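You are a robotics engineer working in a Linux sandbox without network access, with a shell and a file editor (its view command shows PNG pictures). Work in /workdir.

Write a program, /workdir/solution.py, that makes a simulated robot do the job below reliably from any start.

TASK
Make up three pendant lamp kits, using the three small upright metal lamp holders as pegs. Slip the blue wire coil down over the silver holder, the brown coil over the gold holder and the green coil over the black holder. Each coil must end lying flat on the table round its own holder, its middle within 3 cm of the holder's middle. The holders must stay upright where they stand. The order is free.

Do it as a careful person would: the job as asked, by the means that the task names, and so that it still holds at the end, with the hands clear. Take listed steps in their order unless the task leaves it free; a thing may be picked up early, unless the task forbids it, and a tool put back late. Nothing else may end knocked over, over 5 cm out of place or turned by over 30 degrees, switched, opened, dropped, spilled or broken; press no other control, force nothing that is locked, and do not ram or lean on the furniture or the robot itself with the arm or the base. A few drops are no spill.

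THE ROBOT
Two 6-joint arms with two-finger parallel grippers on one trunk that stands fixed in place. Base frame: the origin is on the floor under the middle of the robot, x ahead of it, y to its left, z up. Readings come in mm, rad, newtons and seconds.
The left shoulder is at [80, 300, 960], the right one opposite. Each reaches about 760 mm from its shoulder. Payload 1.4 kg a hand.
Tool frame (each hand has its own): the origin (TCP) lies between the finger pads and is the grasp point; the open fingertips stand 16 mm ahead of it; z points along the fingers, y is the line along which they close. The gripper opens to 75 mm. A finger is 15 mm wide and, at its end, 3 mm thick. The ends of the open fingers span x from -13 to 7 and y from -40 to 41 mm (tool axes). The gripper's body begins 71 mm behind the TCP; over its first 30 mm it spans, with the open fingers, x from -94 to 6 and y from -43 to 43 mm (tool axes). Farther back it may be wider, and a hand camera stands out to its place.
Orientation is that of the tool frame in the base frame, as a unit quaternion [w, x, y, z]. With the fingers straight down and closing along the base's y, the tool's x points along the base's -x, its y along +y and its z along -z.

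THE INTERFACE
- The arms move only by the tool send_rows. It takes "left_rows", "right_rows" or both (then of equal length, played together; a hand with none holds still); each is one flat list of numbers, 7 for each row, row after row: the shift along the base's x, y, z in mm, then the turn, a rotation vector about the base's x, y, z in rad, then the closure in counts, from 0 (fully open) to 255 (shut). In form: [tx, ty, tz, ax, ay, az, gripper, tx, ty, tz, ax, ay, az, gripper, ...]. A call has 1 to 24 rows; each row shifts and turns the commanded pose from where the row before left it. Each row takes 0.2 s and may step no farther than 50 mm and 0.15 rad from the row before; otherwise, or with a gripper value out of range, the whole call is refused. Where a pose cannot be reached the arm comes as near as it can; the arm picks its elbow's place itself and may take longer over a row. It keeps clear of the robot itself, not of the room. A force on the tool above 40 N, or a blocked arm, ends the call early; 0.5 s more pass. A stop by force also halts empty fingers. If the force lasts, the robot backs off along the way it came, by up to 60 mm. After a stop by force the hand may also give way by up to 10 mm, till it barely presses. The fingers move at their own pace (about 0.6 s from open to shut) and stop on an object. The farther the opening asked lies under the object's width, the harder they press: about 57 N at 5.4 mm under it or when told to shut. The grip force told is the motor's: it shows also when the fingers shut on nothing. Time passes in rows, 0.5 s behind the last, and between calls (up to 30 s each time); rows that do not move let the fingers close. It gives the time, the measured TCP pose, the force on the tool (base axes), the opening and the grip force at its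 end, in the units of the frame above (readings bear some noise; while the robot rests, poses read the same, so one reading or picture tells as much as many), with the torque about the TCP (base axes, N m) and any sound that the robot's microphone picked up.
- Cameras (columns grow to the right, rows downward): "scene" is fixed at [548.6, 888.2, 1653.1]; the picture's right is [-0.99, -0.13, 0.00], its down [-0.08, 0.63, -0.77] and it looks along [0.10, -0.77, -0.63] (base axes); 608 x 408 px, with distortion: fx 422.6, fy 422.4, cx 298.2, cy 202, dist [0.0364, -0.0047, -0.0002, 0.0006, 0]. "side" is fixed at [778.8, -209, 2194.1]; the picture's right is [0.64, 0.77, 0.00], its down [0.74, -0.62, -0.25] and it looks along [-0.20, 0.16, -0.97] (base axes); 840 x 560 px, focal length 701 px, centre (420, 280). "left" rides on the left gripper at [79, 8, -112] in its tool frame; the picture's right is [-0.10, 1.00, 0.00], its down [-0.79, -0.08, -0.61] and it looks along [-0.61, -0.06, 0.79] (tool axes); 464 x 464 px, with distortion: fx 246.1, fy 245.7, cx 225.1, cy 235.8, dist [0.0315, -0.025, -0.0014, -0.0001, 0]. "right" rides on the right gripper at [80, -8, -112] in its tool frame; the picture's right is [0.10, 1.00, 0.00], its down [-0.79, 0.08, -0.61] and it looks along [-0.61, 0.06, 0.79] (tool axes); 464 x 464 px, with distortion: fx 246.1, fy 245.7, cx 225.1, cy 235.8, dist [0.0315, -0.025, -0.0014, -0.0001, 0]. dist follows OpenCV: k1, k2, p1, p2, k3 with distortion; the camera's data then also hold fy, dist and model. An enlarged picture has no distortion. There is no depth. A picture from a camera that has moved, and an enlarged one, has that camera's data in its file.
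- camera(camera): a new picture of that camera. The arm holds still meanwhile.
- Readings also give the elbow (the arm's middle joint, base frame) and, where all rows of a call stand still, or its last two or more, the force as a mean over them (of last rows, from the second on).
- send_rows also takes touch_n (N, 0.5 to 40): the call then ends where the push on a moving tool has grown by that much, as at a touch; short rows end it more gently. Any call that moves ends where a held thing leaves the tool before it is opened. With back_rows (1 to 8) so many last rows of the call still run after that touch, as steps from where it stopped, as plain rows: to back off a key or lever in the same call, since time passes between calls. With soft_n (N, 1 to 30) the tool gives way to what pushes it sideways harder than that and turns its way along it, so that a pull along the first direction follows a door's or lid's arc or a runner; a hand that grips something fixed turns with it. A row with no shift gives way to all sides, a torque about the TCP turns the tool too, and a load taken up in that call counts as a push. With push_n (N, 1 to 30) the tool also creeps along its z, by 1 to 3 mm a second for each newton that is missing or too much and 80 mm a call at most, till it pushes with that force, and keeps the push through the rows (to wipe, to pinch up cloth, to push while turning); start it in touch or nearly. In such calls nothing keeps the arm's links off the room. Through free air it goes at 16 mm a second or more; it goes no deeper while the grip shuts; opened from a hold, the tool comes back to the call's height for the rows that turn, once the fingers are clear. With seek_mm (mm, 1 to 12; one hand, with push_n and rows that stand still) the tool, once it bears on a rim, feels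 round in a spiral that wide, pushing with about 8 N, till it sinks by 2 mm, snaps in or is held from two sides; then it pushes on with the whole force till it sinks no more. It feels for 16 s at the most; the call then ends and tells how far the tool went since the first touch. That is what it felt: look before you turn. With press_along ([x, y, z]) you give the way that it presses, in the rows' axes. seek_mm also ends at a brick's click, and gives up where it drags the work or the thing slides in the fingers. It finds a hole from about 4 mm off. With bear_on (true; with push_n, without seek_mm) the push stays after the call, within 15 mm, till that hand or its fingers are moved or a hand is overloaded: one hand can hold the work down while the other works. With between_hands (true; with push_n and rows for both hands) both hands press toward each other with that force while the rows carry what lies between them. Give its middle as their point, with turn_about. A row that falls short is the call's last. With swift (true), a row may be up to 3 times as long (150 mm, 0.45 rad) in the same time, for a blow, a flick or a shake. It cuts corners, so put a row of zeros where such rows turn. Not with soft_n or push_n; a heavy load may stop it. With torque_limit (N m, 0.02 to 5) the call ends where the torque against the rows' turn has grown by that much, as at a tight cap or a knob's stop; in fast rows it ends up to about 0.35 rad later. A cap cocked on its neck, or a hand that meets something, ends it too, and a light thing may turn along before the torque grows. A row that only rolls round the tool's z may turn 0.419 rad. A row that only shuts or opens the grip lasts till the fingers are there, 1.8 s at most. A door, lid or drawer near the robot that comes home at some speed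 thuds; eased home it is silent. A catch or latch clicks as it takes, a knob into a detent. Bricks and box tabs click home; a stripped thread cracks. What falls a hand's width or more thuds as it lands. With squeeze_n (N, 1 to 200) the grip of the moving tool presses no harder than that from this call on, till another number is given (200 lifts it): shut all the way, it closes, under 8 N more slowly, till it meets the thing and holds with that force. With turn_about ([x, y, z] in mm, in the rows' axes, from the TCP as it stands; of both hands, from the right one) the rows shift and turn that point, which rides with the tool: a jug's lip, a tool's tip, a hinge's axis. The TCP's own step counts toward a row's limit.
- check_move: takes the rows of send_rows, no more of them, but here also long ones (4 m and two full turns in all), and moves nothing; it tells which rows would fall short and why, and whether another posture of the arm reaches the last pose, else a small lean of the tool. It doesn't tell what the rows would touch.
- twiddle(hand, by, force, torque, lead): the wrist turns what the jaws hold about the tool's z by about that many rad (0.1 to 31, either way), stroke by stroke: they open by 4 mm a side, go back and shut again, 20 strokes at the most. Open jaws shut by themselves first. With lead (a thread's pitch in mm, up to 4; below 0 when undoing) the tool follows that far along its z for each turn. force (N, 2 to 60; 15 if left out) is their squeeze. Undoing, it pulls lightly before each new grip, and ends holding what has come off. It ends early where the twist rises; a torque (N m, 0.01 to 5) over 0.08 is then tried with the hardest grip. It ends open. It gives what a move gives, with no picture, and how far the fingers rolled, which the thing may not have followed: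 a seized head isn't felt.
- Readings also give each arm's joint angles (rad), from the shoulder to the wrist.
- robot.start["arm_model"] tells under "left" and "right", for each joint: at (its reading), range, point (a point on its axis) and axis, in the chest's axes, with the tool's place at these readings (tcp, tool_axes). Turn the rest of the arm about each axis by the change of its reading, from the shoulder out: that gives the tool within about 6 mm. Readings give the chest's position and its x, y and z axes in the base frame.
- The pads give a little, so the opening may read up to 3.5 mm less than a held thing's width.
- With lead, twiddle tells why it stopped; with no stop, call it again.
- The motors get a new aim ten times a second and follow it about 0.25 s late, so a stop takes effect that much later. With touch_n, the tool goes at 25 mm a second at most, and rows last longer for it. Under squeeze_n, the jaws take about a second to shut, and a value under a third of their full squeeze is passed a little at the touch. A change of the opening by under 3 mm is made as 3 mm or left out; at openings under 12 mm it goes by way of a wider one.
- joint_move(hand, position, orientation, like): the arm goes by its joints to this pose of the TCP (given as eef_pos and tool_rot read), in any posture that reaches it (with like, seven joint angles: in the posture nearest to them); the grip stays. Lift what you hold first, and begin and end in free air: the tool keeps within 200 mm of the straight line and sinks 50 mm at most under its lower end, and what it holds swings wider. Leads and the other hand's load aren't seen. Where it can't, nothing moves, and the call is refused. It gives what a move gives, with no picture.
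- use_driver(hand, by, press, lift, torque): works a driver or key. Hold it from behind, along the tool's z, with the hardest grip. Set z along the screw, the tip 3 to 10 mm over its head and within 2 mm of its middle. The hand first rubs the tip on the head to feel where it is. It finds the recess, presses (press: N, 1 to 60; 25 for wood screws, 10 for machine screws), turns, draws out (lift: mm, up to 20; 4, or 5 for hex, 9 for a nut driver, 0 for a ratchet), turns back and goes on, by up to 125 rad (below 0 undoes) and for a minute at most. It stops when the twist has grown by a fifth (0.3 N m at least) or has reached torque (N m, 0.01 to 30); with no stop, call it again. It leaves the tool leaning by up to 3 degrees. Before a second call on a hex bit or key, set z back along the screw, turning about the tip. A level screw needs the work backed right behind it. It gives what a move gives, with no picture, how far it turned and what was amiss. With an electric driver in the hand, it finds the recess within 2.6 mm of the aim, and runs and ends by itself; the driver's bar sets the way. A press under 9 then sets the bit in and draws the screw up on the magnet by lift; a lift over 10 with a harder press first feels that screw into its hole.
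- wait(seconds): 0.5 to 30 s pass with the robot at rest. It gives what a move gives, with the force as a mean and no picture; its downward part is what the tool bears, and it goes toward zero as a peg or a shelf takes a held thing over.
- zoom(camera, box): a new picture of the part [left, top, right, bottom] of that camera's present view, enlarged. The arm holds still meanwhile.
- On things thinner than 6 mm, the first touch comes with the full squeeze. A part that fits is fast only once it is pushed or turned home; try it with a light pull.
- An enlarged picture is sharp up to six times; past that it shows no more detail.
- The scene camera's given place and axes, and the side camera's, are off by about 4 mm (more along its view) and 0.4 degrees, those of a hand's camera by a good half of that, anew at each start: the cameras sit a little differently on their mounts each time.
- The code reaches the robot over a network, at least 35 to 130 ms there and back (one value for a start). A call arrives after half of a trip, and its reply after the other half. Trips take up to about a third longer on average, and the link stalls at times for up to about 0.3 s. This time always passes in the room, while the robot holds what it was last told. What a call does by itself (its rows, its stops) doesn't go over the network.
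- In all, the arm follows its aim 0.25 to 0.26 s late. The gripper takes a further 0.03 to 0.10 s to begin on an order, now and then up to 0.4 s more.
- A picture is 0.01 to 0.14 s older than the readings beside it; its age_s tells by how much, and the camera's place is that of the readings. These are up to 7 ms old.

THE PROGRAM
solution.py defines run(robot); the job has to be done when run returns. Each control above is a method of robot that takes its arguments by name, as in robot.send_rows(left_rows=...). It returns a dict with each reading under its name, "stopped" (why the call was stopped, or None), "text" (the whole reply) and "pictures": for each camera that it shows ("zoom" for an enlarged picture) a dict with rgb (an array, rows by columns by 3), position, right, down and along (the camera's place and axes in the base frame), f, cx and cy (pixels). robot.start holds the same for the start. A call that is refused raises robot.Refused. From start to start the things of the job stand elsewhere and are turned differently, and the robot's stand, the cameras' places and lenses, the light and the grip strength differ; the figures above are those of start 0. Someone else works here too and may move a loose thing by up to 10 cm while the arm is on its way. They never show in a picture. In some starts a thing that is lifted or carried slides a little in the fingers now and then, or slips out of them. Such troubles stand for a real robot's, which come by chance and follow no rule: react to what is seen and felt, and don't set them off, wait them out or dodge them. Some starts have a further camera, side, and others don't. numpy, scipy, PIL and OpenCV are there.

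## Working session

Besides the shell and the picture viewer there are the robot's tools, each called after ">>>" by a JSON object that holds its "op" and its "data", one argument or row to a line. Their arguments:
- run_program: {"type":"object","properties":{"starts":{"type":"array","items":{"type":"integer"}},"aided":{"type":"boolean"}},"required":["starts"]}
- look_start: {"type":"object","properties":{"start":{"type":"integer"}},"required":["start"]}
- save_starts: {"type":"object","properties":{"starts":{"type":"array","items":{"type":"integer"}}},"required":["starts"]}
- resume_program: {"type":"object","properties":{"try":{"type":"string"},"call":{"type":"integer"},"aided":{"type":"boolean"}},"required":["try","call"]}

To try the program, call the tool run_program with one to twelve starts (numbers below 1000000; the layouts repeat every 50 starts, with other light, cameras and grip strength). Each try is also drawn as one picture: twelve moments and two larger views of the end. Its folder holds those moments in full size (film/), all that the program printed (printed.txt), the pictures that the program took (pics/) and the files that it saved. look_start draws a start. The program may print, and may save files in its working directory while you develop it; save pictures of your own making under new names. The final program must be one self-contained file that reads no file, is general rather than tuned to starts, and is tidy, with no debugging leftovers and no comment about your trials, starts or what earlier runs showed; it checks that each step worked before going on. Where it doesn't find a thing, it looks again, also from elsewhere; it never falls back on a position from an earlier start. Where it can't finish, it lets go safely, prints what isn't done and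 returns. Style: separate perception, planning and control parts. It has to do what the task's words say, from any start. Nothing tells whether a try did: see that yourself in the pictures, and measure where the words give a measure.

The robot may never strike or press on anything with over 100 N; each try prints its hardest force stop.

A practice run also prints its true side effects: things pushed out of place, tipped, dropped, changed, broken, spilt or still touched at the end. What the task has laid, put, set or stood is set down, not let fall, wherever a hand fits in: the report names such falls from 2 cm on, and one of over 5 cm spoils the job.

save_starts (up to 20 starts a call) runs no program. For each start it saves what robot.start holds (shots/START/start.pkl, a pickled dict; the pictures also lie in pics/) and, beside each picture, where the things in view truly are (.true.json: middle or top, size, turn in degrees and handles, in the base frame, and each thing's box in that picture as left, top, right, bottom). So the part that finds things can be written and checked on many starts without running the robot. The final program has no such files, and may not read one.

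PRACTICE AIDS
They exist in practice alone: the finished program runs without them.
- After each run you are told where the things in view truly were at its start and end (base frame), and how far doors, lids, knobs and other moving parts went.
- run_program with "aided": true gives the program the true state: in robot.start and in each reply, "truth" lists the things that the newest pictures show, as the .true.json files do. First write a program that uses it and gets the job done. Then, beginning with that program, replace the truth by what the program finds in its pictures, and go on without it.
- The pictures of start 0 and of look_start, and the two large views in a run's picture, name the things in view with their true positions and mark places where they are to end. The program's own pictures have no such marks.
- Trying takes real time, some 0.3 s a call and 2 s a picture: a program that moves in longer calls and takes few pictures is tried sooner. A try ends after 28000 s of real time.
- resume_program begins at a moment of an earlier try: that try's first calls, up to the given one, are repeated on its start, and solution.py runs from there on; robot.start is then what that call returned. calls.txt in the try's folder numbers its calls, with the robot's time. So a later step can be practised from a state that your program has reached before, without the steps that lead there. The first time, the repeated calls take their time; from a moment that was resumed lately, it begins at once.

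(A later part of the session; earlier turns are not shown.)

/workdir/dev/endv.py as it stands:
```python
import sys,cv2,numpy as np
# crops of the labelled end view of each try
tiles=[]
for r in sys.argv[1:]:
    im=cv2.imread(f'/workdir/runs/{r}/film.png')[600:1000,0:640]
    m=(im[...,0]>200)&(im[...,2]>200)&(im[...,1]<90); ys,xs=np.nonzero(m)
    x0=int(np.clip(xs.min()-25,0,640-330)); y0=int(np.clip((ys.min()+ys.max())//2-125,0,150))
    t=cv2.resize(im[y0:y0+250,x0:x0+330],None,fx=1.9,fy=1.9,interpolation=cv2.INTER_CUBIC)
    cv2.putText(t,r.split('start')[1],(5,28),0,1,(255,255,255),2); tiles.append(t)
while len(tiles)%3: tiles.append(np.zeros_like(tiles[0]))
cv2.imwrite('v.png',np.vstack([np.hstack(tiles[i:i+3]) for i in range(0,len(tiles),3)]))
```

>>> {"op": "run_program", "data": {
  "starts": [30,31,32,33,34,35,36,37,38,39]
}}

```text
start 30: the program ran to its end; ended at 319 s after 150 calls; force stops 0; side effects: none; picture: runs/049_start30/film.png
truly, at the start (base frame, mm): wire coil middle [480.0, 186.0, 895.0], turned -171.0 degrees; store table top [630.0, -50.0, 880.0], turned -90.0 degrees; wire coil middle [518.0, -31.0, 895.0], turned -88.0 degrees; wire coil middle [568.0, -216.0, 895.0], turned -95.0 degrees; lamp holder middle [587.0, 342.0, 911.0], turned -180.0 degrees; lamp holder middle [616.0, -363.0, 911.0], turned -180.0 degrees; lamp holder middle [650.0, 33.0, 911.0], turned -180.0 degrees
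truly, at the end (base frame, mm): wire coil middle [594.0, 340.0, 895.0], turned 169.0 degrees; store table top [630.0, -50.0, 880.0], turned -90.0 degrees; wire coil middle [655.0, 31.0, 895.0], turned -110.0 degrees; wire coil middle [625.0, -359.0, 895.0], turned -81.0 degrees; lamp holder middle [587.0, 342.0, 911.0], turned -180.0 degrees; lamp holder middle [616.0, -363.0, 911.0], turned -180.0 degrees

start 31: the program ran to its end; ended at 329 s after 148 calls; force stops 0; side effects: none; picture: runs/049_start31/film.png
truly, at the start (base frame, mm): wire coil middle [449.0, 225.0, 895.0], turned -58.0 degrees; store table top [630.0, -50.0, 880.0], turned -90.0 degrees; wire coil middle [468.0, -26.0, 895.0], turned 164.0 degrees; wire coil middle [408.0, -303.0, 895.0], turned -170.0 degrees; lamp holder middle [594.0, 381.0, 911.0], turned -180.0 degrees; lamp holder middle [558.0, -223.0, 911.0], turned -180.0 degrees; lamp holder middle [677.0, 92.0, 911.0], turned -180.0 degrees
truly, at the end (base frame, mm): wire coil middle [599.0, 379.0, 895.0], turned -62.0 degrees; store table top [630.0, -50.0, 880.0], turned -90.0 degrees; wire coil middle [684.0, 89.0, 895.0], turned 147.0 degrees; wire coil middle [564.0, -222.0, 895.0], turned -157.0 degrees; lamp holder middle [558.0, -223.0, 911.0], turned -180.0 degrees; lamp holder middle [594.0, 381.0, 911.0], turned -180.0 degrees

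start 32: the program ran to its end; ended at 402 s after 187 calls; force stops 0; side effects: none; picture: runs/049_start32/film.png
truly, at the start (base frame, mm): wire coil middle [495.0, 159.0, 895.0], turned -46.0 degrees; store table top [680.0, -100.0, 880.0], turned -90.0 degrees; wire coil middle [521.0, -109.0, 895.0], turned 85.0 degrees; wire coil middle [458.0, -392.0, 895.0], turned 56.0 degrees; lamp holder middle [632.0, -272.0, 911.0], turned -180.0 degrees
truly, at the end (base frame, mm): wire coil middle [780.0, 234.0, 895.0], turned -62.0 degrees; store table top [680.0, -100.0, 880.0], turned -90.0 degrees; wire coil middle [783.0, -12.0, 895.0], turned 53.0 degrees; wire coil middle [630.0, -272.0, 895.0], turned 35.0 degrees; lamp holder middle [632.0, -272.0, 911.0], turned -180.0 degrees
A setback with the green coil: stopped in row 5 (right hand): the held thing left the tool; the commanded pose is now the measured one.

start 33: the program ran to its end; ended at 313 s after 146 calls; force stops 0; side effects: none; picture: runs/049_start33/film.png
truly, at the start (base frame, mm): wire coil middle [445.0, 208.0, 895.0], turned -24.0 degrees; store table top [630.0, -50.0, 880.0], turned -90.0 degrees; wire coil middle [445.0, -27.0, 895.0], turned 82.0 degrees; wire coil middle [506.0, -307.0, 895.0], turned 91.0 degrees; lamp holder middle [611.0, 335.0, 911.0], turned -180.0 degrees
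truly, at the end (base frame, mm): wire coil middle [614.0, 335.0, 895.0], turned -19.0 degrees; store table top [630.0, -50.0, 880.0], turned -90.0 degrees; wire coil middle [718.0, -27.0, 895.0], turned 80.0 degrees; wire coil middle [772.0, -233.0, 895.0], turned 71.0 degrees; lamp holder middle [611.0, 335.0, 911.0], turned -180.0 degrees

start 34: the program ran to its end; ended at 329 s after 150 calls; force stops 0; side effects: none; picture: runs/049_start34/film.png
truly, at the start (base frame, mm): wire coil middle [486.0, 240.0, 895.0], turned 170.0 degrees; store table top [680.0, -50.0, 880.0], turned -90.0 degrees; wire coil middle [540.0, 13.0, 895.0], turned 118.0 degrees; wire coil middle [620.0, -194.0, 895.0], turned -173.0 degrees; lamp holder middle [677.0, -359.0, 911.0], turned -180.0 degrees; lamp holder middle [733.0, 237.0, 911.0], turned -180.0 degrees
truly, at the end (base frame, mm): wire coil middle [737.0, 231.0, 895.0], turned 152.0 degrees; store table top [680.0, -50.0, 880.0], turned -90.0 degrees; wire coil middle [709.0, 20.0, 895.0], turned 100.0 degrees; wire coil middle [675.0, -354.0, 895.0], turned -158.0 degrees; lamp holder middle [677.0, -359.0, 911.0], turned -180.0 degrees
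truly, parts that move: top tool cabinet drawer slides from 0 (shut) to 375 (open) mm: 0 at the start, 0 to 0 on the way, 0 at the end

start 35: the program ran to its end; ended at 316 s after 154 calls; force stops 0; side effects: none; picture: runs/049_start35/film.png
truly, at the start (base frame, mm): wire coil middle [493.0, 284.0, 895.0], turned 163.0 degrees; store table top [630.0, -50.0, 880.0], turned -90.0 degrees; wire coil middle [452.0, 2.0, 895.0], turned -80.0 degrees; wire coil middle [426.0, -239.0, 895.0], turned 46.0 degrees; lamp holder middle [618.0, -242.0, 911.0], turned -180.0 degrees; lamp holder middle [610.0, -12.0, 911.0], turned -180.0 degrees; lamp holder middle [714.0, 276.0, 911.0], turned -180.0 degrees
truly, at the end (base frame, mm): wire coil middle [724.0, 278.0, 895.0], turned -175.0 degrees; store table top [630.0, -50.0, 880.0], turned -90.0 degrees; wire coil middle [620.0, -16.0, 895.0], turned -86.0 degrees; wire coil middle [621.0, -243.0, 895.0], turned 36.0 degrees; lamp holder middle [618.0, -242.0, 911.0], turned -180.0 degrees

start 36: the program ran to its end; ended at 333 s after 149 calls; force stops 0; side effects: none; picture: runs/049_start36/film.png
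truly, at the start (base frame, mm): wire coil middle [448.0, 237.0, 895.0], turned 91.0 degrees; store table top [580.0, -50.0, 880.0], turned -90.0 degrees; wire coil middle [423.0, -7.0, 895.0], turned 135.0 degrees; wire coil middle [364.0, -287.0, 895.0], turned -87.0 degrees; lamp holder middle [573.0, -381.0, 911.0], turned -180.0 degrees; lamp holder middle [576.0, -33.0, 911.0], turned -180.0 degrees; lamp holder middle [645.0, 365.0, 911.0], turned -180.0 degrees; hard hat middle [740.0, -470.0, 950.0], turned -180.0 degrees
truly, at the end (base frame, mm): wire coil middle [654.0, 374.0, 895.0], turned 115.0 degrees; store table top [580.0, -50.0, 880.0], turned -90.0 degrees; wire coil middle [583.0, -33.0, 895.0], turned 136.0 degrees; wire coil middle [566.0, -366.0, 895.0], turned -86.0 degrees; lamp holder middle [573.0, -381.0, 911.0], turned -180.0 degrees; lamp holder middle [645.0, 365.0, 911.0], turned -180.0 degrees

start 37: the program ran to its end; ended at 306 s after 145 calls; force stops 0; side effects: none; picture: runs/049_start37/film.png
truly, at the start (base frame, mm): wire coil middle [470.0, 243.0, 895.0], turned 174.0 degrees; store table top [630.0, -50.0, 880.0], turned -90.0 degrees; wire coil middle [435.0, 10.0, 895.0], turned 17.0 degrees; wire coil middle [488.0, -200.0, 895.0], turned -91.0 degrees; lamp holder middle [606.0, 299.0, 911.0], turned -180.0 degrees; lamp holder middle [607.0, -355.0, 911.0], turned -180.0 degrees
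truly, at the end (base frame, mm): wire coil middle [610.0, 296.0, 895.0], turned 163.0 degrees; store table top [630.0, -50.0, 880.0], turned -90.0 degrees; wire coil middle [676.0, -9.0, 895.0], turned 4.0 degrees; wire coil middle [619.0, -351.0, 895.0], turned -79.0 degrees; lamp holder middle [607.0, -355.0, 911.0], turned -180.0 degrees; lamp holder middle [606.0, 299.0, 911.0], turned -180.0 degrees

start 38: the program ran to its end; ended at 515 s after 236 calls; force stops 0; side effects: none; picture: runs/049_start38/film.png
truly, at the start (base frame, mm): wire coil middle [476.0, 202.0, 895.0], turned -179.0 degrees; store table top [630.0, -50.0, 880.0], turned -90.0 degrees; wire coil middle [419.0, -42.0, 895.0], turned 3.0 degrees; wire coil middle [497.0, -250.0, 895.0], turned 32.0 degrees; lamp holder middle [638.0, 262.0, 911.0], turned -180.0 degrees; lamp holder middle [719.0, -233.0, 911.0], turned -180.0 degrees; lamp holder middle [680.0, 92.0, 911.0], turned -180.0 degrees
truly, at the end (base frame, mm): wire coil middle [643.0, 257.0, 895.0], turned 164.0 degrees; store table top [630.0, -50.0, 880.0], turned -90.0 degrees; wire coil middle [688.0, 86.0, 895.0], turned -30.0 degrees; wire coil middle [725.0, -230.0, 895.0], turned 57.0 degrees; lamp holder middle [638.0, 262.0, 911.0], turned -180.0 degrees
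A setback with the brown coil: stopped in row 7 (left hand): the held thing left the tool; the commanded pose is now the measured one.
A setback with the brown coil: stopped in row 5 (left hand): the held thing left the tool; the commanded pose is now the measured one.
A setback with the brown coil: stopped in row 8 (left hand): the held thing left the tool; the commanded pose is now the measured one.

start 39: the program ran to its end; ended at 305 s after 145 calls; force stops 0; side effects: none; picture: runs/049_start39/film.png
truly, at the start (base frame, mm): wire coil middle [474.0, 239.0, 895.0], turned 108.0 degrees; store table top [680.0, -50.0, 880.0], turned -90.0 degrees; wire coil middle [536.0, -42.0, 895.0], turned 145.0 degrees; wire coil middle [494.0, -311.0, 895.0], turned 59.0 degrees
truly, at the end (base frame, mm): wire coil middle [789.0, 254.0, 895.0], turned 111.0 degrees; store table top [680.0, -50.0, 880.0], turned -90.0 degrees; wire coil middle [725.0, 7.0, 895.0], turned 164.0 degrees; wire coil middle [815.0, -252.0, 895.0], turned 31.0 degrees
```

```bash
cd /workdir/dev; python3 endv.py 049_start30 049_start31 049_start32 049_start33 049_start34 049_start35 && cp v.png v2.png && python3 endv.py 049_start36 049_start37 049_start38 049_start39; ls ../runs/049_start38; cat ../runs/049_start38/printed.txt; cat ../runs/049_start32/printed.txt
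```

```text
calls.txt
film
film.png
pics
printed.txt
solution.py
A setback with the brown coil: stopped in row 7 (left hand): the held thing left the tool; the commanded pose is now the measured one.
A setback with the brown coil: stopped in row 5 (left hand): the held thing left the tool; the commanded pose is now the measured one.
A setback with the brown coil: stopped in row 8 (left hand): the held thing left the tool; the commanded pose is now the measured one.
A setback with the green coil: stopped in row 5 (right hand): the held thing left the tool; the commanded pose is now the measured one.
```

View /workdir/dev/v2.png

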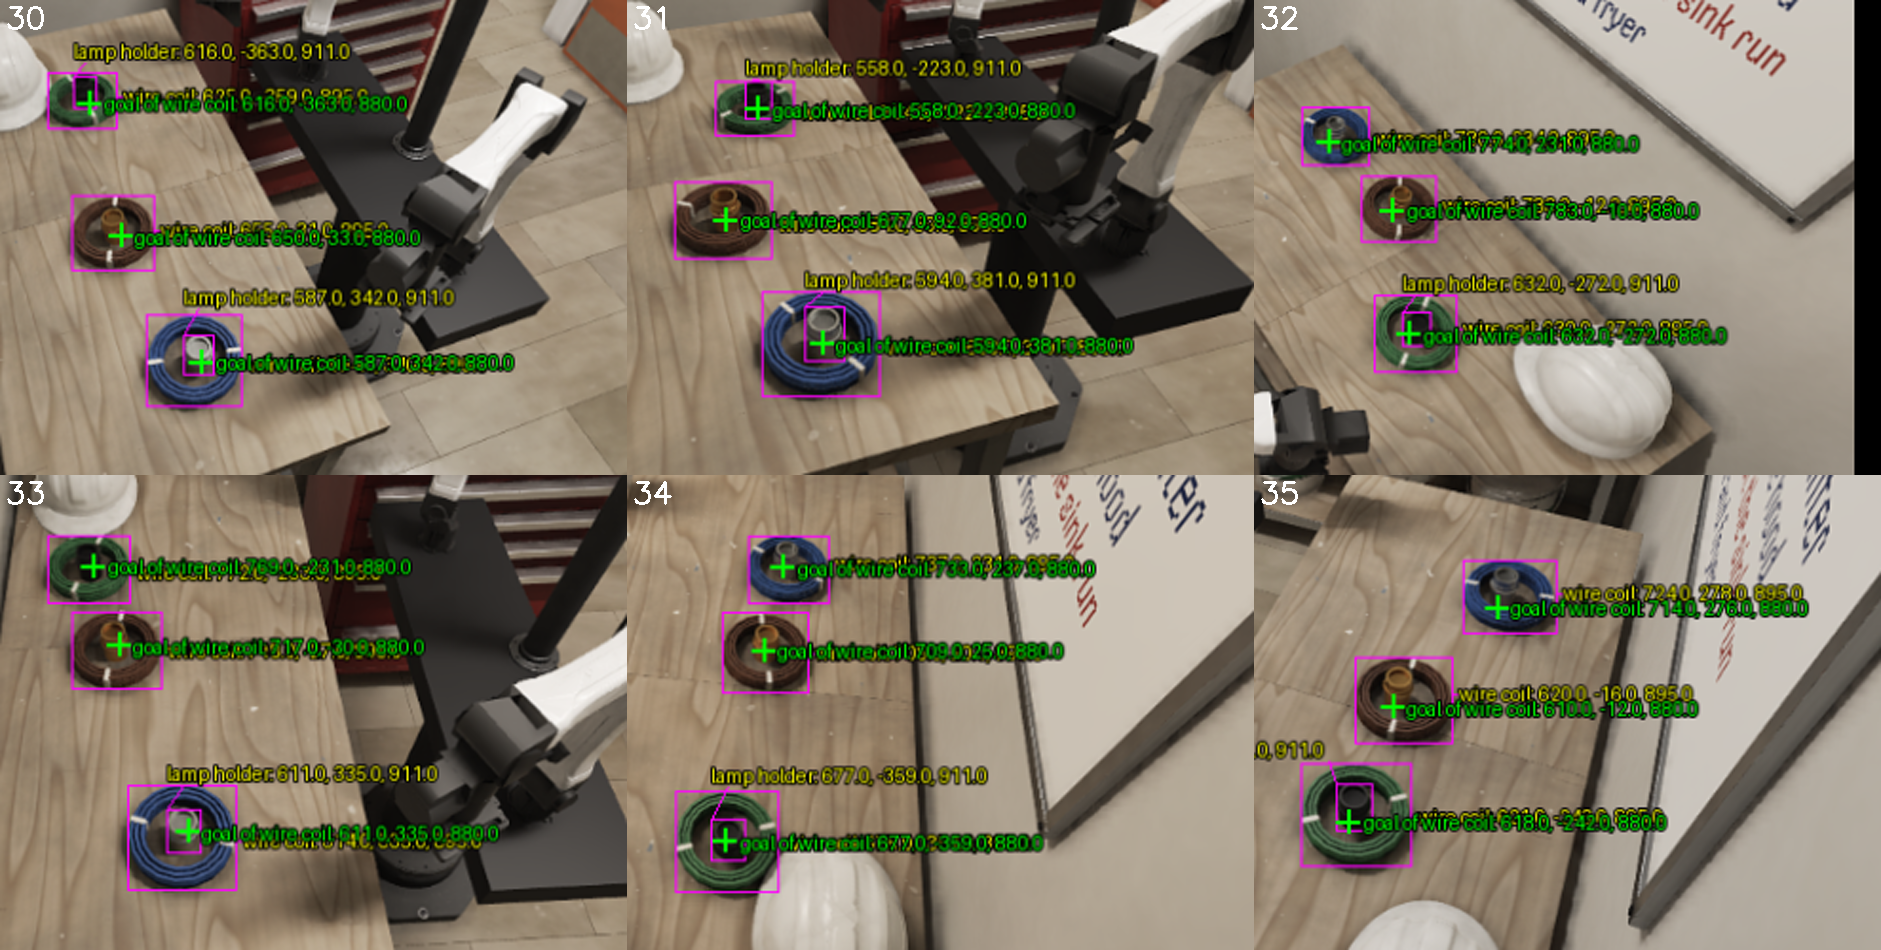

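View /workdir/dev/v.png

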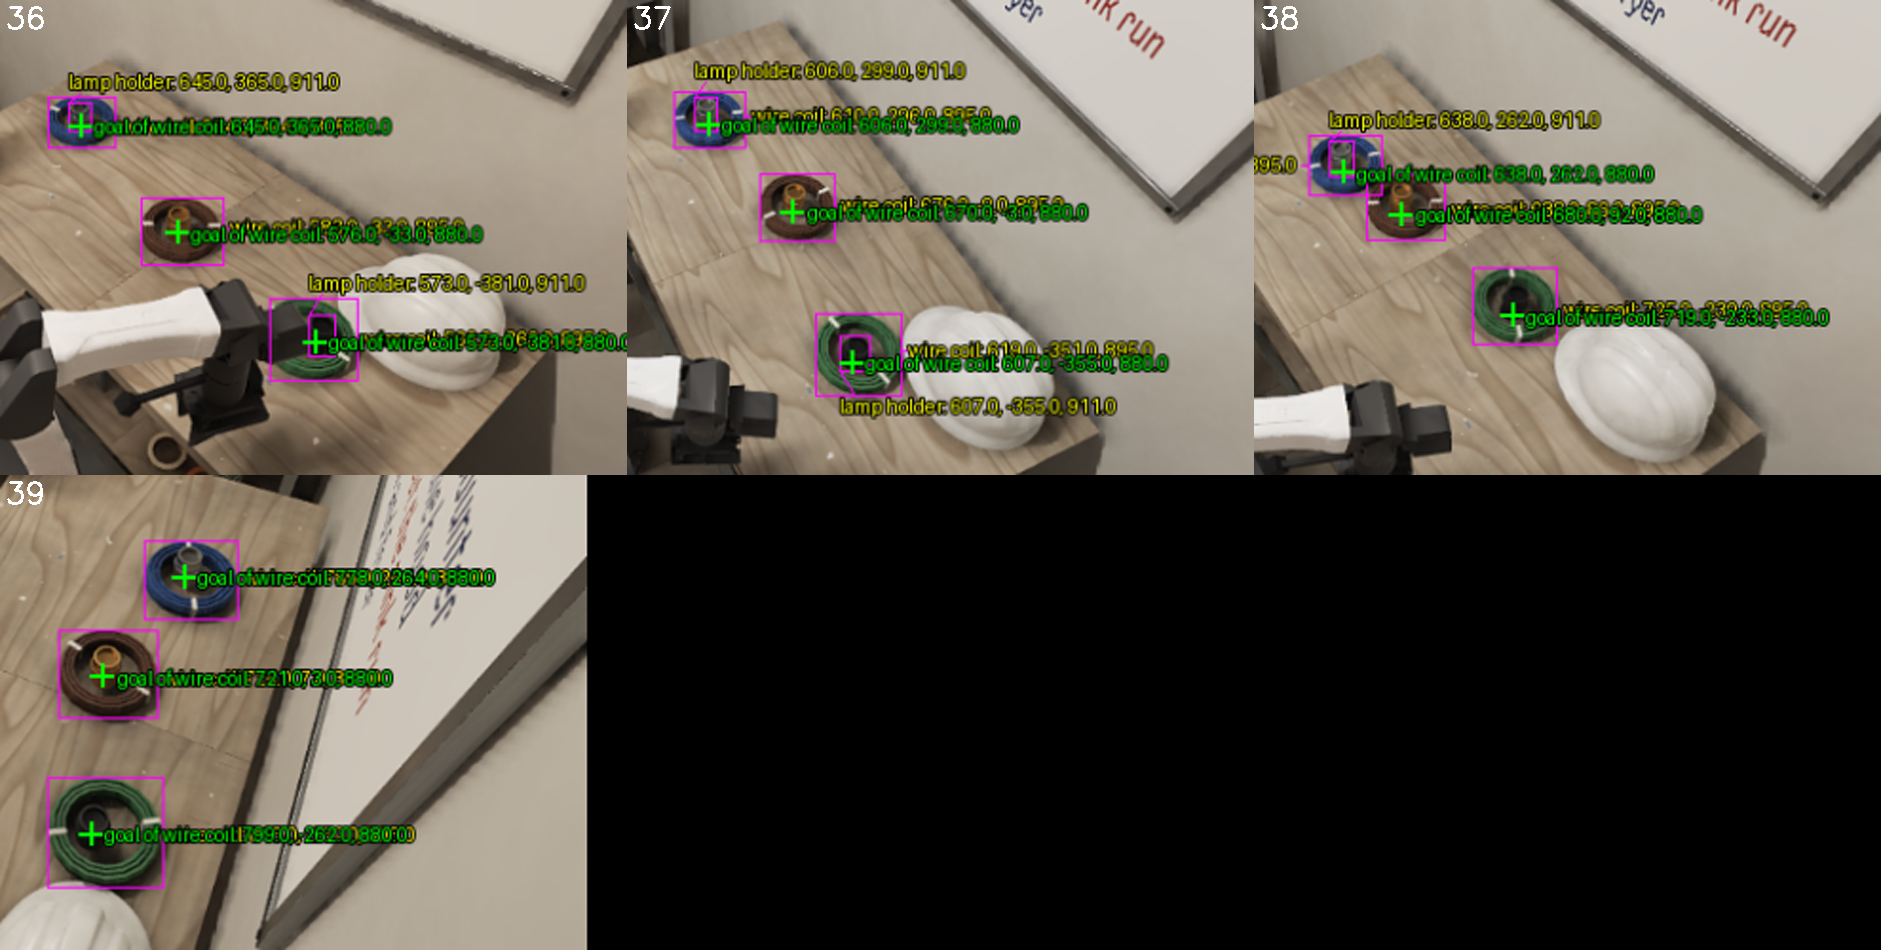

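View /workdir/runs/049_start36/film.png

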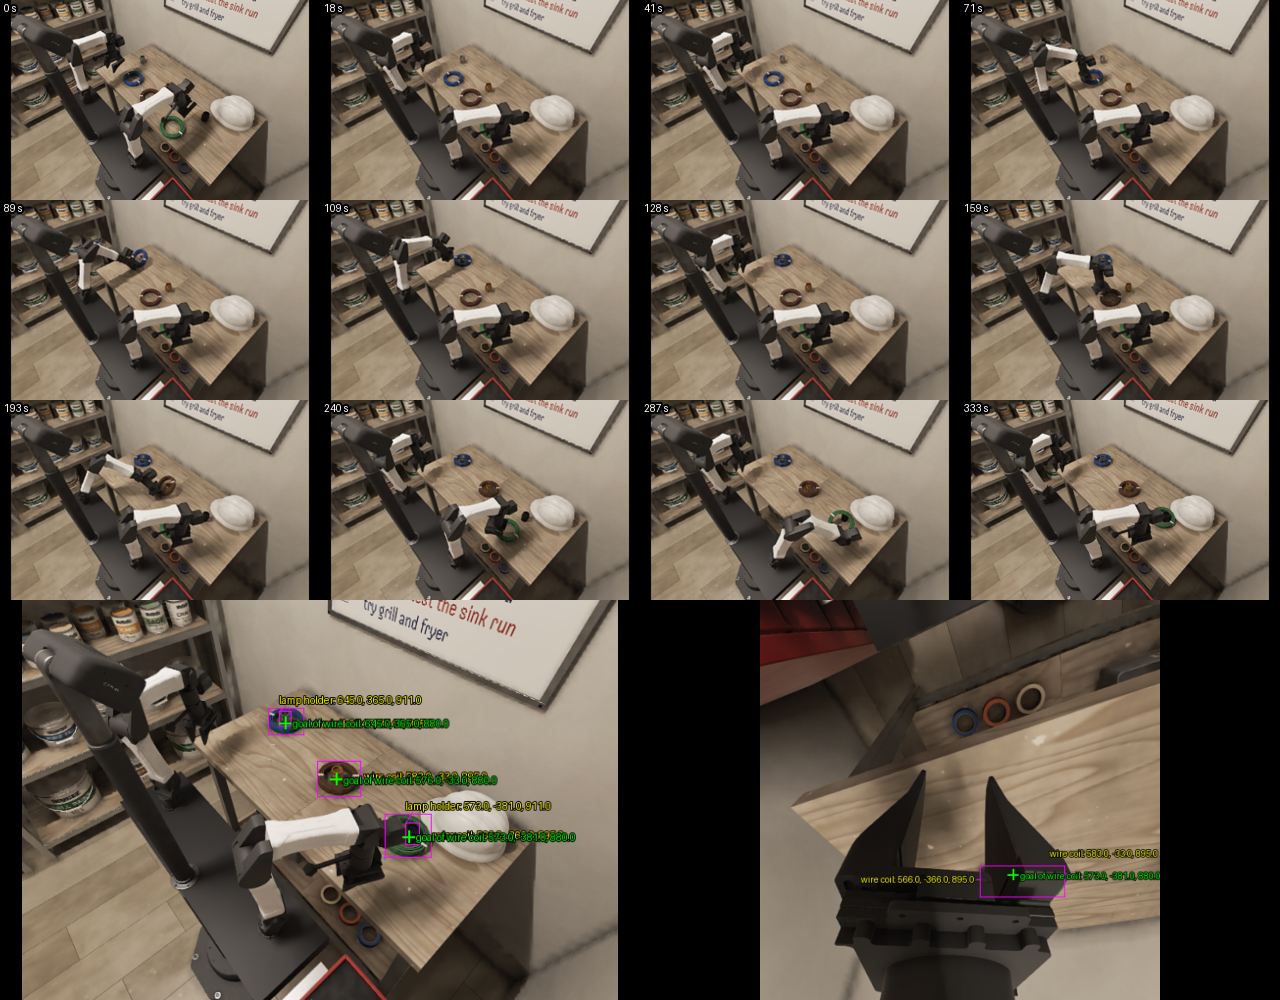

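View /workdir/runs/049_start38/film.png

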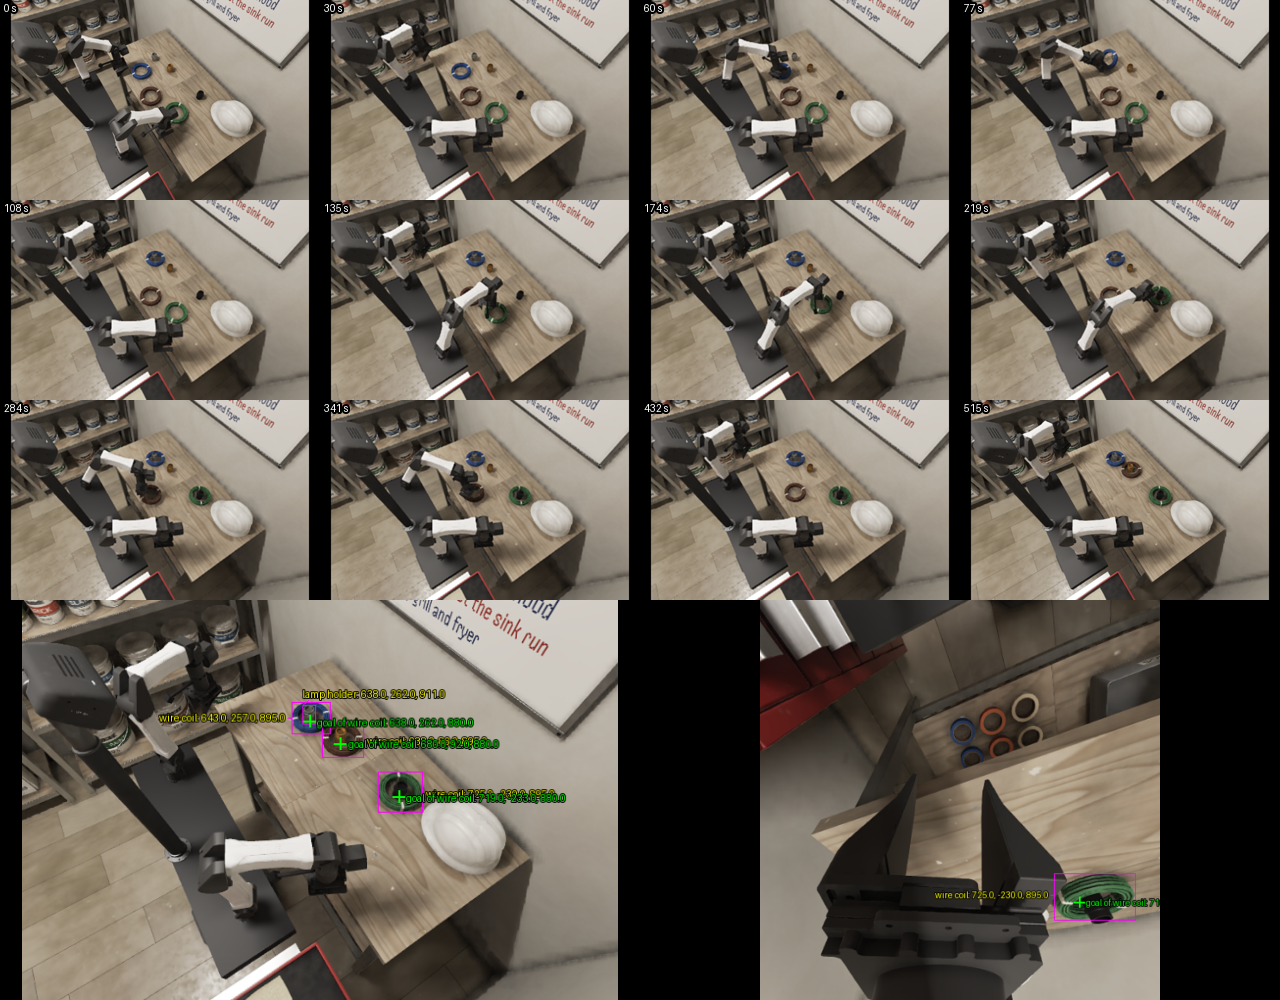

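```bash
cd /workdir/runs/049_start38; cut -c1-170 calls.txt | sed -n 1,240p | grep -n -i -B3 -A1 'left the' | head -60; head -5 calls.txt | cut -c1-250; ls pics | head -20; ls pics | wc -l
```

```text
1 2.9 s send_rows
2 5.3 s send_rows
3 6.1 s joint_move
4 8.8 s send_rows
5 11.2 s send_rows
000_left.json
000_left.png
000_right.json
000_right.png
000_scene.json
000_scene.png
000_side.json
000_side.png
009_zoom.json
009_zoom.png
010_zoom.json
010_zoom.png
011_zoom.json
011_zoom.png
012_zoom.json
012_zoom.png
013_zoom.json
013_zoom.png
014_zoom.json
014_zoom.png
254
```

```bash
cd /workdir/runs/049_start38; sed -n 105,236p calls.txt | awk '{printf "%s:%s:%s  ", $1,$2,$4} END{print ""}'; ls pics/*_left.png | xargs -n1 basename | tr '\n' ' '; cd /workdir; grep -n "ATTEMPT\|attempt" solution.py | head -20
```

```text
105:208.3:send_rows  106:210.6:send_rows  107:216.0:send_rows  108:218.6:send_rows  109:220.9:send_rows  110:226.3:send_rows  111:227.1:joint_move  112:227.2:zoom  113:227.4:zoom  114:234.2:zoom  115:234.3:zoom  116:241.0:zoom  117:241.2:zoom  118:248.5:send_rows  119:251.5:send_rows  120:256.9:send_rows  121:257.1:camera  122:260.5:zoom  123:260.6:zoom  124:269.0:send_rows  125:271.6:send_rows  126:273.1:send_rows  127:273.3:camera  128:275.4:send_rows  129:277.1:send_rows  130:279.3:send_rows  131:281.9:send_rows  132:282.1:camera  133:284.3:zoom  134:284.4:zoom  135:288.1:send_rows  136:289.8:send_rows  137:292.4:send_rows  138:295.8:send_rows  139:301.2:send_rows  140:302.1:joint_move  141:302.2:zoom  142:302.4:zoom  143:309.5:zoom  144:309.6:zoom  145:316.9:zoom  146:317.1:zoom  147:323.8:send_rows  148:328.2:send_rows  149:328.4:camera  150:331.2:zoom  151:331.3:zoom  152:338.5:send_rows  153:341.1:send_rows  154:342.5:send_rows  155:342.7:camera  156:344.7:send_rows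  157:346.8:send_rows  158:349.2:send_rows  159:349.3:camera  160:351.0:zoom  161:351.1:zoom  162:353.9:send_rows  163:355.5:send_rows  164:358.1:send_rows  165:362.4:send_rows  166:363.2:joint_move  167:363.3:zoom  168:363.5:zoom  169:368.7:zoom  170:368.8:zoom  171:374.3:zoom  172:374.5:zoom  173:380.6:send_rows  174:385.1:send_rows  175:385.4:camera  176:388.1:zoom  177:388.3:zoom  178:394.8:send_rows  179:396.3:send_rows  180:398.7:send_rows  181:400.1:send_rows  182:400.2:camera  183:402.3:send_rows  184:404.5:send_rows  185:407.0:send_rows  186:408.6:send_rows  187:411.2:send_rows  188:415.4:send_rows  189:416.2:joint_move  190:416.4:zoom  191:416.5:zoom  192:421.6:zoom  193:421.7:zoom  194:426.4:zoom  195:426.6:zoom  196:432.5:send_rows  197:436.9:send_rows  198:437.1:camera  199:439.9:zoom  200:440.0:zoom  201:445.9:send_rows  202:448.6:send_rows  203:450.0:send_rows  204:450.2:camera  205:452.2:send_rows  206:454.4:send_rows  207:456.8:send_rows  208:457.0:camera  209:458.5:zoom  210:458.6:zoom  211:462.5:send_rows  212:467.9:send_rows  213:468.0:camera  214:469.1:zoom  215:469.3:zoom  216:473.0:send_rows  217:473.2:camera  218:474.4:zoom  219:474.6:zoom  220:477.2:send_rows  221:477.4:camera  222:478.4:zoom  223:478.6:zoom  224:481.6:send_rows  225:484.0:send_rows  226:489.4:send_rows  227:492.0:send_rows  228:494.5:send_rows  229:499.9:send_rows  230:500.7:joint_move  231:500.8:zoom  232:501.0:zoom  233:507.6:zoom  234:507.8:zoom  235:514.8:zoom  236:515.0:zoom  
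000_left.png 027_left.png 036_left.png 041_left.png 048_left.png 052_left.png 057_left.png 150_left.png 157_left.png 162_left.png 182_left.png 189_left.png 193_left.png 211_left.png 218_left.png 236_left.png 242_left.png 247_left.png 252_left.png 256_left.png 260_left.png 1516:ATTEMPTS = 12            # how often each coil may be taken hold of
1524:        self.attempts = dict.fromkeys(KITS, 0)
1532:            self.attempts[pick.colour] += 1
1568:                if self.world.knows(colour) and not self.world.is_seated(colour) and self.attempts[colour] < ATTEMPTS]
```

```bash
cd /workdir; cat dev/src/*job* | head -520
```

```text
# =============================================================================
# The job
# =============================================================================

ATTEMPTS = 12            # how often each coil may be taken hold of


class Job:
    def __init__(self, robot):
        self.hands = {name: Hand(robot, name) for name in ("left", "right")}
        self.tracker = Tracker(robot)
        self.world = self.tracker.world
        self.attempts = dict.fromkeys(KITS, 0)

    def run(self):
        for hand in self.hands.values():
            self.park(hand)
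        self.tracker.first_look()
        missing = self.find(kit(*KITS))
        while pick := self.next_pick():
            self.attempts[pick.colour] += 1
            self.handle(pick)
            is_last = all(self.world.is_seated(colour) for colour in KITS if colour != pick.colour)
            missing = self.find(kit(*KITS) if is_last else kit(pick.colour) | missing)
        for colour, finish in KITS.items():
            if kit(colour) & missing:
                print(f"Not done, or not seen to be: the {colour} coil or the {finish} holder is out of sight.")
            elif not self.world.is_seated(colour):
                print(f"Not done: the {colour} coil does not lie flat round the {finish} holder.")

    def find(self, wanted):
        """Measure all that is in view, and look for the wanted things from everywhere. Returns those not found."""
        tracker = self.tracker
        missing = wanted - tracker.measure(tracker.cameras, KITS)
        if missing:
            missing = tracker.search(tracker.cameras, missing)
        lookouts = [(hand, pose) for hand in self.hands.values() for pose in hand.arm.lookout_poses()]
        places = [place for thing, place in self.world.places().items() if thing in missing]
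        for hand, pose in sorted(lookouts, key=lambda lookout: sum(lookout[0].arm.distance(p) for p in places)):
            if not missing:
                break
            with suppress(Stopped):
                self.transit(hand, pose)
                missing = tracker.search(tracker.cameras, missing)
                if missing:
                    missing = tracker.search([hand.camera()], missing)
            self.park(hand)
        for kind, colour in missing:
            if kind == COIL:
                self.world.coils.pop(colour, None)
        return missing

    def next_pick(self):
        """The easiest move that is left to do. Coils that lean on something go first."""
        arms = [hand.arm for hand in self.hands.values()]
        todo = [colour for colour in KITS
                if self.world.knows(colour) and not self.world.is_seated(colour) and self.attempts[colour] < ATTEMPTS]
        leaning = [colour for colour in todo if self.world.coils[colour].tilt > CLEAR_LEAN]
        return (cheapest(plan_move(arms, self.world, colour) for colour in leaning)
                or cheapest(plan_move(arms, self.world, colour) for colour in todo))

    def handle(self, pick):
        """Carry or slide one coil, and end with the hand empty and out of the way whatever happens."""
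        hand, colour = self.hands[pick.arm.name], pick.colour
        try:
            pick = self.take(hand, pick)
            if pick.goal is None:
                self.deliver(hand, colour)
            else:
                self.slide(hand, colour, pick.goal)
        except Setback as setback:
            print(f"A setback with the {colour} coil: {setback}.")
            slipped_out = hand.hold is not None and not hand.grips
            if not slipped_out:
                pick.arm.failed_headings[colour].append(pick.heading)
            if hand.laden and hand.grips:
                self.put_back(hand, colour, frame_on(self.world.coils[colour], level(pick.heading)))
        if hand.hold is not None:
            self.world.coils[colour] = Ring.lying(laid_flat(hand.frame))
        hand.release()
        self.park(hand)

    # ---- with the hand empty ----

    def transit(self, hand, goal):
        hand.untrim()
        hand.follow(plan_transit(hand.arm, hand.pose, goal, self.world))

    def park(self, hand):
        """Draw the hand clear and bring it to rest beside the trunk."""
        for _ in range(3):
            with suppress(Stopped):
                hand.glide(withdrawn(hand.pose))
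                self.transit(hand, hand.arm.rest_pose())
                hand.start_afresh()
                return

    def take(self, hand, pick):
        """Grip the coil's wall, following the coil if it has been moved. Returns the pick as it was made."""
        colour = pick.colour
        hand.set_fingers([OPEN_GAP])
        for _ in range(6):
            expected, tie = self.world.coils[colour], self.world.ties[colour]
            self.transit(hand, withdrawn(pick.tool(expected)))
            self.tracker.sight_coil(hand, colour)
            ring = self.world.coils[colour]
            if not ring.is_near(expected, 25.0, 8 * DEG) or abs(wrap(8 * (self.world.ties[colour] - tie))) > 0.9:
                pick = plan_move([hand.arm], self.world, colour)
                if pick is None:
                    raise Setback("it no longer lies within this arm's reach")
            elif self.straddle(hand, colour, pick.tool(ring)):
                hand.close(FIRM if pick.goal is None else GENTLE)
                if not hand.grips:
                    raise Setback("the fingers missed its wall")
                hand.take_hold(ring)
                return pick
        raise Setback("the fingers couldn't be set on its wall")

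    def straddle(self, hand, colour, tool):
        """Set the open fingers astride the coil's wall; tells whether it was still there."""
        hand.move(withdrawn(tool))
        hand.move(tool.shifted(8 * UP))
        if not self.tracker.confirm_coil(hand, colour):
            hand.glide(withdrawn(hand.pose))
            return False
        hand.settle(tool.shifted(8 * UP), within=4.0)
        hand.follow([tool.shifted(3 * UP), tool.shifted(-2 * UP)])
        return True

    # ---- with a coil in the hand ----

    def deliver(self, hand, colour):
        """Bring the gripped coil over its holder, standing on its foot."""
        hand.lift()
        self.tracker.track(hand, colour)
        if is_shallow(hand.grip):
            raise Setback("it slid down in the fingers")
        for _ in range(3):
            hook, route = plan_hook(hand.arm, hand.frame, hand.grip, self.world, colour)
            if route.cost >= IMPOSSIBLE:
                raise Setback("there is no clear way to its holder with this grip")
            hand.carry(route.frames)
            self.tracker.track(hand, colour, standing=hand.stands)
            if self.hook_on(hand, colour, hook):
                return
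        raise Setback("it couldn't be lined up with its holder")

    def hook_on(self, hand, colour, hook):
        """Push the standing coil on, so that its raised side passes over the holder; tells whether it stands right."""
        holders, goal = self.world.holders, laid_flat(hook.over(np.zeros(3)))
        if not hand.stands or not hand.frame.is_near(hook.before(holders[colour]), 30.0, 20 * DEG):
            return False
        for _ in range(3):
            if hand.coil.tilt > PASSING_TILT - 2 * DEG:
                return self.drag(hand, colour, goal, 5.5) < 12.0 and swing_room(hand.frame, holders[colour]) > 3.0
            hand.rock(PASSING_TILT + DEG - hand.coil.tilt)
            self.tracker.track(hand, colour, standing=True)
        return False

    def slide(self, hand, colour, goal):
        """Move the lying coil to the goal without lifting it."""
        hand.nudge(-3 * UP)
        self.tracker.track(hand, colour, standing=True)
        self.drag(hand, colour, goal, 2.5 if self.world.encircles(colour) else 12.0)
        hand.glide(hand.pose)

    def drag(self, hand, colour, goal, within):
        """Drag the coil over the table toward the goal while it follows. Returns the distance that is left."""
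        for _ in range(6):
            way = self.way_to(hand, colour, goal)
            if np.linalg.norm(way) < within or np.linalg.norm(hand.lead[:2]) > 30.0:
                break
            hand.nudge(0.9 * way)
            self.tracker.track(hand, colour, standing=True)
        return np.linalg.norm(self.way_to(hand, colour, goal))

    def way_to(self, hand, colour, goal):
        """From where the gripped coil would come to lie to the goal, which counts from its holder's foot."""
        return (self.world.holders[colour] + goal - laid_flat(hand.frame)) * [1, 1, 0]

    def put_back(self, hand, colour, origin):
        """Return a coil that can't be delivered to the frame at which it was picked up."""
        for _ in range(4):
            with suppress(Stopped):
                if hand.grips and hand.frame.is_near(origin, 45.0, 10 * DEG):
                    hand.carry([hand.frame, origin])
                elif hand.grips:
                    hand.carry(plan_route(hand.arm, hand.frame, origin, hand.grip, self.world, colour).frames)
                return


def run(robot):
    Job(robot).run()
```

```bash
cd /workdir/runs/049_start38/pics; python3 - <<'E'
import cv2,numpy as np
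n=[150,157,162,182,189,193,211,218,236,242,247,252]
t=[]
for i in n:
    im=cv2.imread(f'{i}_left.png'); cv2.putText(im,str(i),(5,28),0,1,(255,255,255),2); t.append(im)
cv2.imwrite('/workdir/dev/m1.png',np.vstack([np.hstack(t[i:i+4]) for i in range(0,12,4)]))
E
cd /workdir; sed -n '/^class Hand/,/^# ====/p' solution.py
```

```text
class Hand:
    """Moves one arm's tool to true poses, making up for the give of its joints."""

    def __init__(self, robot, name):
        self.robot, self.name = robot, name
        self.arm = Arm(robot.start, name)
        self._take_readings(robot.start)
        self.mount = self.read.inverse() @ picture_pose(robot.start["pictures"][name])
        self.command = self.read
        self.closure = 0
        self.trim = np.zeros(6)
        self.hold = None         # the gripped coil's ring in tool axes
        self.laden = False       # whether the arm bears that coil

    # ---- what it knows ----

    @property
    def pose(self):
        return self.arm.truly(self.read)

    @property
    def camera_pose(self):
        return self.pose @ self.mount

    @property
    def lead(self):
        return self.command.p - self.read.p

    @property
    def grips(self):
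        return self.closure == 255 and self.gap > COIL_WALL

    @property
    def coil(self):
        return self.hold.moved(self.pose)

    @property
    def grip(self):
        return grip_of(self.hold)

    @property
    def frame(self):
        return self.pose @ self.grip.inverse()

    @property
    def stands(self):
        """Whether the readings put the gripped coil about on the table."""
        return self.hold is not None and self.coil.height < 14.0

    def holds_fast(self):
        """Whether the coil is in the fingers. If they read slack, it is sliding: feel whether they catch it."""
        if self.grips and self.squeeze < 3:
            self.set_fingers([0.0], pause=3)
        return self.grips

    def look(self):
        return self.camera().look()

    def camera(self):
        return Camera(self.robot, self.name, self.camera_pose)

    def take_hold(self, ring):
        self.hold = ring.moved(self.pose.inverse())

    def correct(self, motion):
        """Take in that the tool is off from where it was believed to be by this motion, if it can be that far off."""
        tool = motion @ self.pose
        if tool.is_near(self.read, 45.0, 12 * DEG):
            self.arm.calibrate(self.read, tool)

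    def start_afresh(self):
        """Drop the corrections, and name the pose outright: after a stop the command is only roughly known."""
        self.arm.calibrate(self.read, self.read)
        x, y, z, w = Rotation.from_matrix(self.command.R).as_quat().tolist()
        self._call(self.robot.joint_move, hand=self.name, position=self.command.p.tolist(), orientation=[w, x, y, z],
                   like=self.joints)

    # ---- moving the tool ----

    def follow(self, tools, propped=0.0):
        """Go through the poses. Propped is the share of the coil's weight that its foot then bears."""
        shares = np.broadcast_to(propped, len(tools))
        self._play([self._command_for(tool, share) for tool, share in zip(tools, shares)])

    def nudge(self, way):
        """Shift the command as it is, so that the arm goes on bearing and pressing as it does."""
        self._play(interpolate([self.command, self.command.shifted(way)], 8.0, 1.0))

    def rock(self, angle):
        """Tilt the standing coil further up about its foot, in the same manner."""
        foot = self.grip.inverse()
        raised = self.command @ foot @ Pose(np.zeros(3), turn([0.0, -angle, 0.0])) @ self.grip
        self._play(interpolate([self.command, raised], 8.0, 2 * DEG))

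    def glide(self, goal):
        self.follow(interpolate([self.pose, goal], 12.0, 4 * DEG))

    def settle(self, goal, within):
        """Trim the command till the readings show the tool at the goal."""
        for _ in range(4):
            if self.pose.is_near(goal, within, 2 * DEG) or np.linalg.norm(self.lead) > MAX_LEAD:
                return
            trim = self.trim + 0.8 * (self.arm.angles(goal) - self.arm.angles(self.pose))
            self.trim = trim / max(1.0, np.max(np.abs(trim) / MAX_TRIM))
            self.follow([goal])

    def move(self, goal):
        self.glide(goal)
        self.settle(goal, within=3.0)

    def untrim(self):
        self.trim = np.zeros(6)

    def lift(self):
        """Take the coil's weight over from the table, and raise it to the height at which it is carried."""
        start = self.pose
        goal = start.shifted(np.clip(CARRY_HEIGHT + TABLE_Z - self.frame.p[2], 12.0, CARRY_HEIGHT) * UP)
        self.laden = True
        self.untrim()
        rising = [start.shifted((goal.p - start.p) * share) for share in (0, 0, 0, 1 / 3, 2 / 3, 1)]
        self.follow(rising, propped=[1, 0.6, 0.3, 0, 0, 0])
        self.settle(goal, within=6.0)

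    def carry(self, frames):
        """Take the coil through the frames, and at the last one hand its weight over to the table.

        There is no pause over that place, where a steeply tilted coil takes all the wrist's strength.
        """
        *aloft, over, standing = [self.frame, *frames]
        way = interpolate([*aloft, over], 14.0, 3 * DEG) + interpolate([over, standing.shifted(-4 * UP)], 6.0, 3 * DEG)
        self.follow([frame @ self.grip for frame in way + way[-1:] * 4], [0.0] * len(way) + [0.2, 0.4, 0.6, 0.8])

    def relax(self):
        """Leave the whole weight to the table, so that the arm doesn't spring up when the coil is let go."""
        self.laden = False
        self.untrim()
        with suppress(Stopped):
            self.follow([self.pose.shifted(-5 * UP)])

    # ---- moving the fingers ----

    def set_fingers(self, gaps, pause=0, **options):
        """Bring the fingers to each of the gaps in turn, with so many rows of rest after each."""
        closures = [int(round(255 * (1 - min(gap, 75) / 75))) for gap in gaps]
        self.closure = closures[-1]
        self._send([[0.0] * 6 + [closure] for closure in closures for _ in range(1 + pause)], **options)

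    def close(self, squeeze):
        self.set_fingers([0.0], pause=5, squeeze_n=squeeze)

    def release(self):
        """Part the fingers; little by little if they grip, so that a standing coil sinks flat between them."""
        if self.laden and self.grips:
            self.relax()
        gaps = np.arange(self.gap - 3, max(LEAVE_GAP, self.gap + 12) + 1.5, 3.1) if self.grips else [OPEN_GAP]
        for _ in range(4):
            with suppress(Stopped):
                self.set_fingers([gap for gap in gaps if gap > self.gap - 4] or [self.gap], pause=2)
                break
        self.hold, self.laden = None, False
        self.untrim()

    # ---- the link to the robot ----

    def _command_for(self, tool, propped):
        chain, angles = self.arm.chain, self.arm.angles(tool)
        if self.laden:
            placed, pivots, axes = chain.place(angles)
            lever = placed.point(self.hold.centre) - pivots
            lever -= propped * (placed.point(self.grip.inverse().p) - pivots)
            angles = angles - YIELD * dot(axes, np.cross(lever, -UP))
        return chain.place(np.clip(angles + self.trim, chain.lowest + DEG, chain.highest - DEG))[0]

    def _play(self, commands):
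        steps = (45.0, 0.14) if self.hold is None else (16.0, 0.06)
        poses = [self.command] + interpolate([self.command, *commands], *steps)
        self.command = poses[-1]
        self._send([[*(b.p - a.p), *rotvec(b.R @ a.R.T), self.closure] for a, b in zip(poses, poses[1:])], rest=3)

    def _send(self, rows, rest=0, **options):
        """Send the rows. Each call ends with so many rows of rest, in which the trailing arm catches up."""
        count = MAX_ROWS - rest
        for end in reversed(range(len(rows), 0, -count)):
            part = rows[max(end - count, 0):end] + [[0.0] * 6 + [self.closure]] * rest
            self._call(self.robot.send_rows, **{f"{self.name}_rows": np.ravel(part).astype(float).tolist()}, **options)

    def _call(self, control, **arguments):
        try:
            reply = control(**arguments)
            self._take_readings(reply)
            reason = reply["stopped"]
        except self.robot.Refused as refusal:
            reason = f"refused: {refusal}"
        if reason:
            self.untrim()
            self.command = self._command_for(self.pose, 0.6 * self.stands) if self.grips else self.read
            raise Stopped(reason)

    def _take_readings(self, reply):
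        w, x, y, z = reply[f"{self.name}_tool_rot"]
        self.read = Pose(np.array(reply[f"{self.name}_eef_pos"], float), Rotation.from_quat([x, y, z, w]).as_matrix())
        self.gap, self.squeeze = reply[f"{self.name}_finger_gap"], reply[f"{self.name}_grasp_force"]
        self.joints = [float(angle) for angle in reply[f"{self.name}_joint angles"]]


# =============================================================================
```

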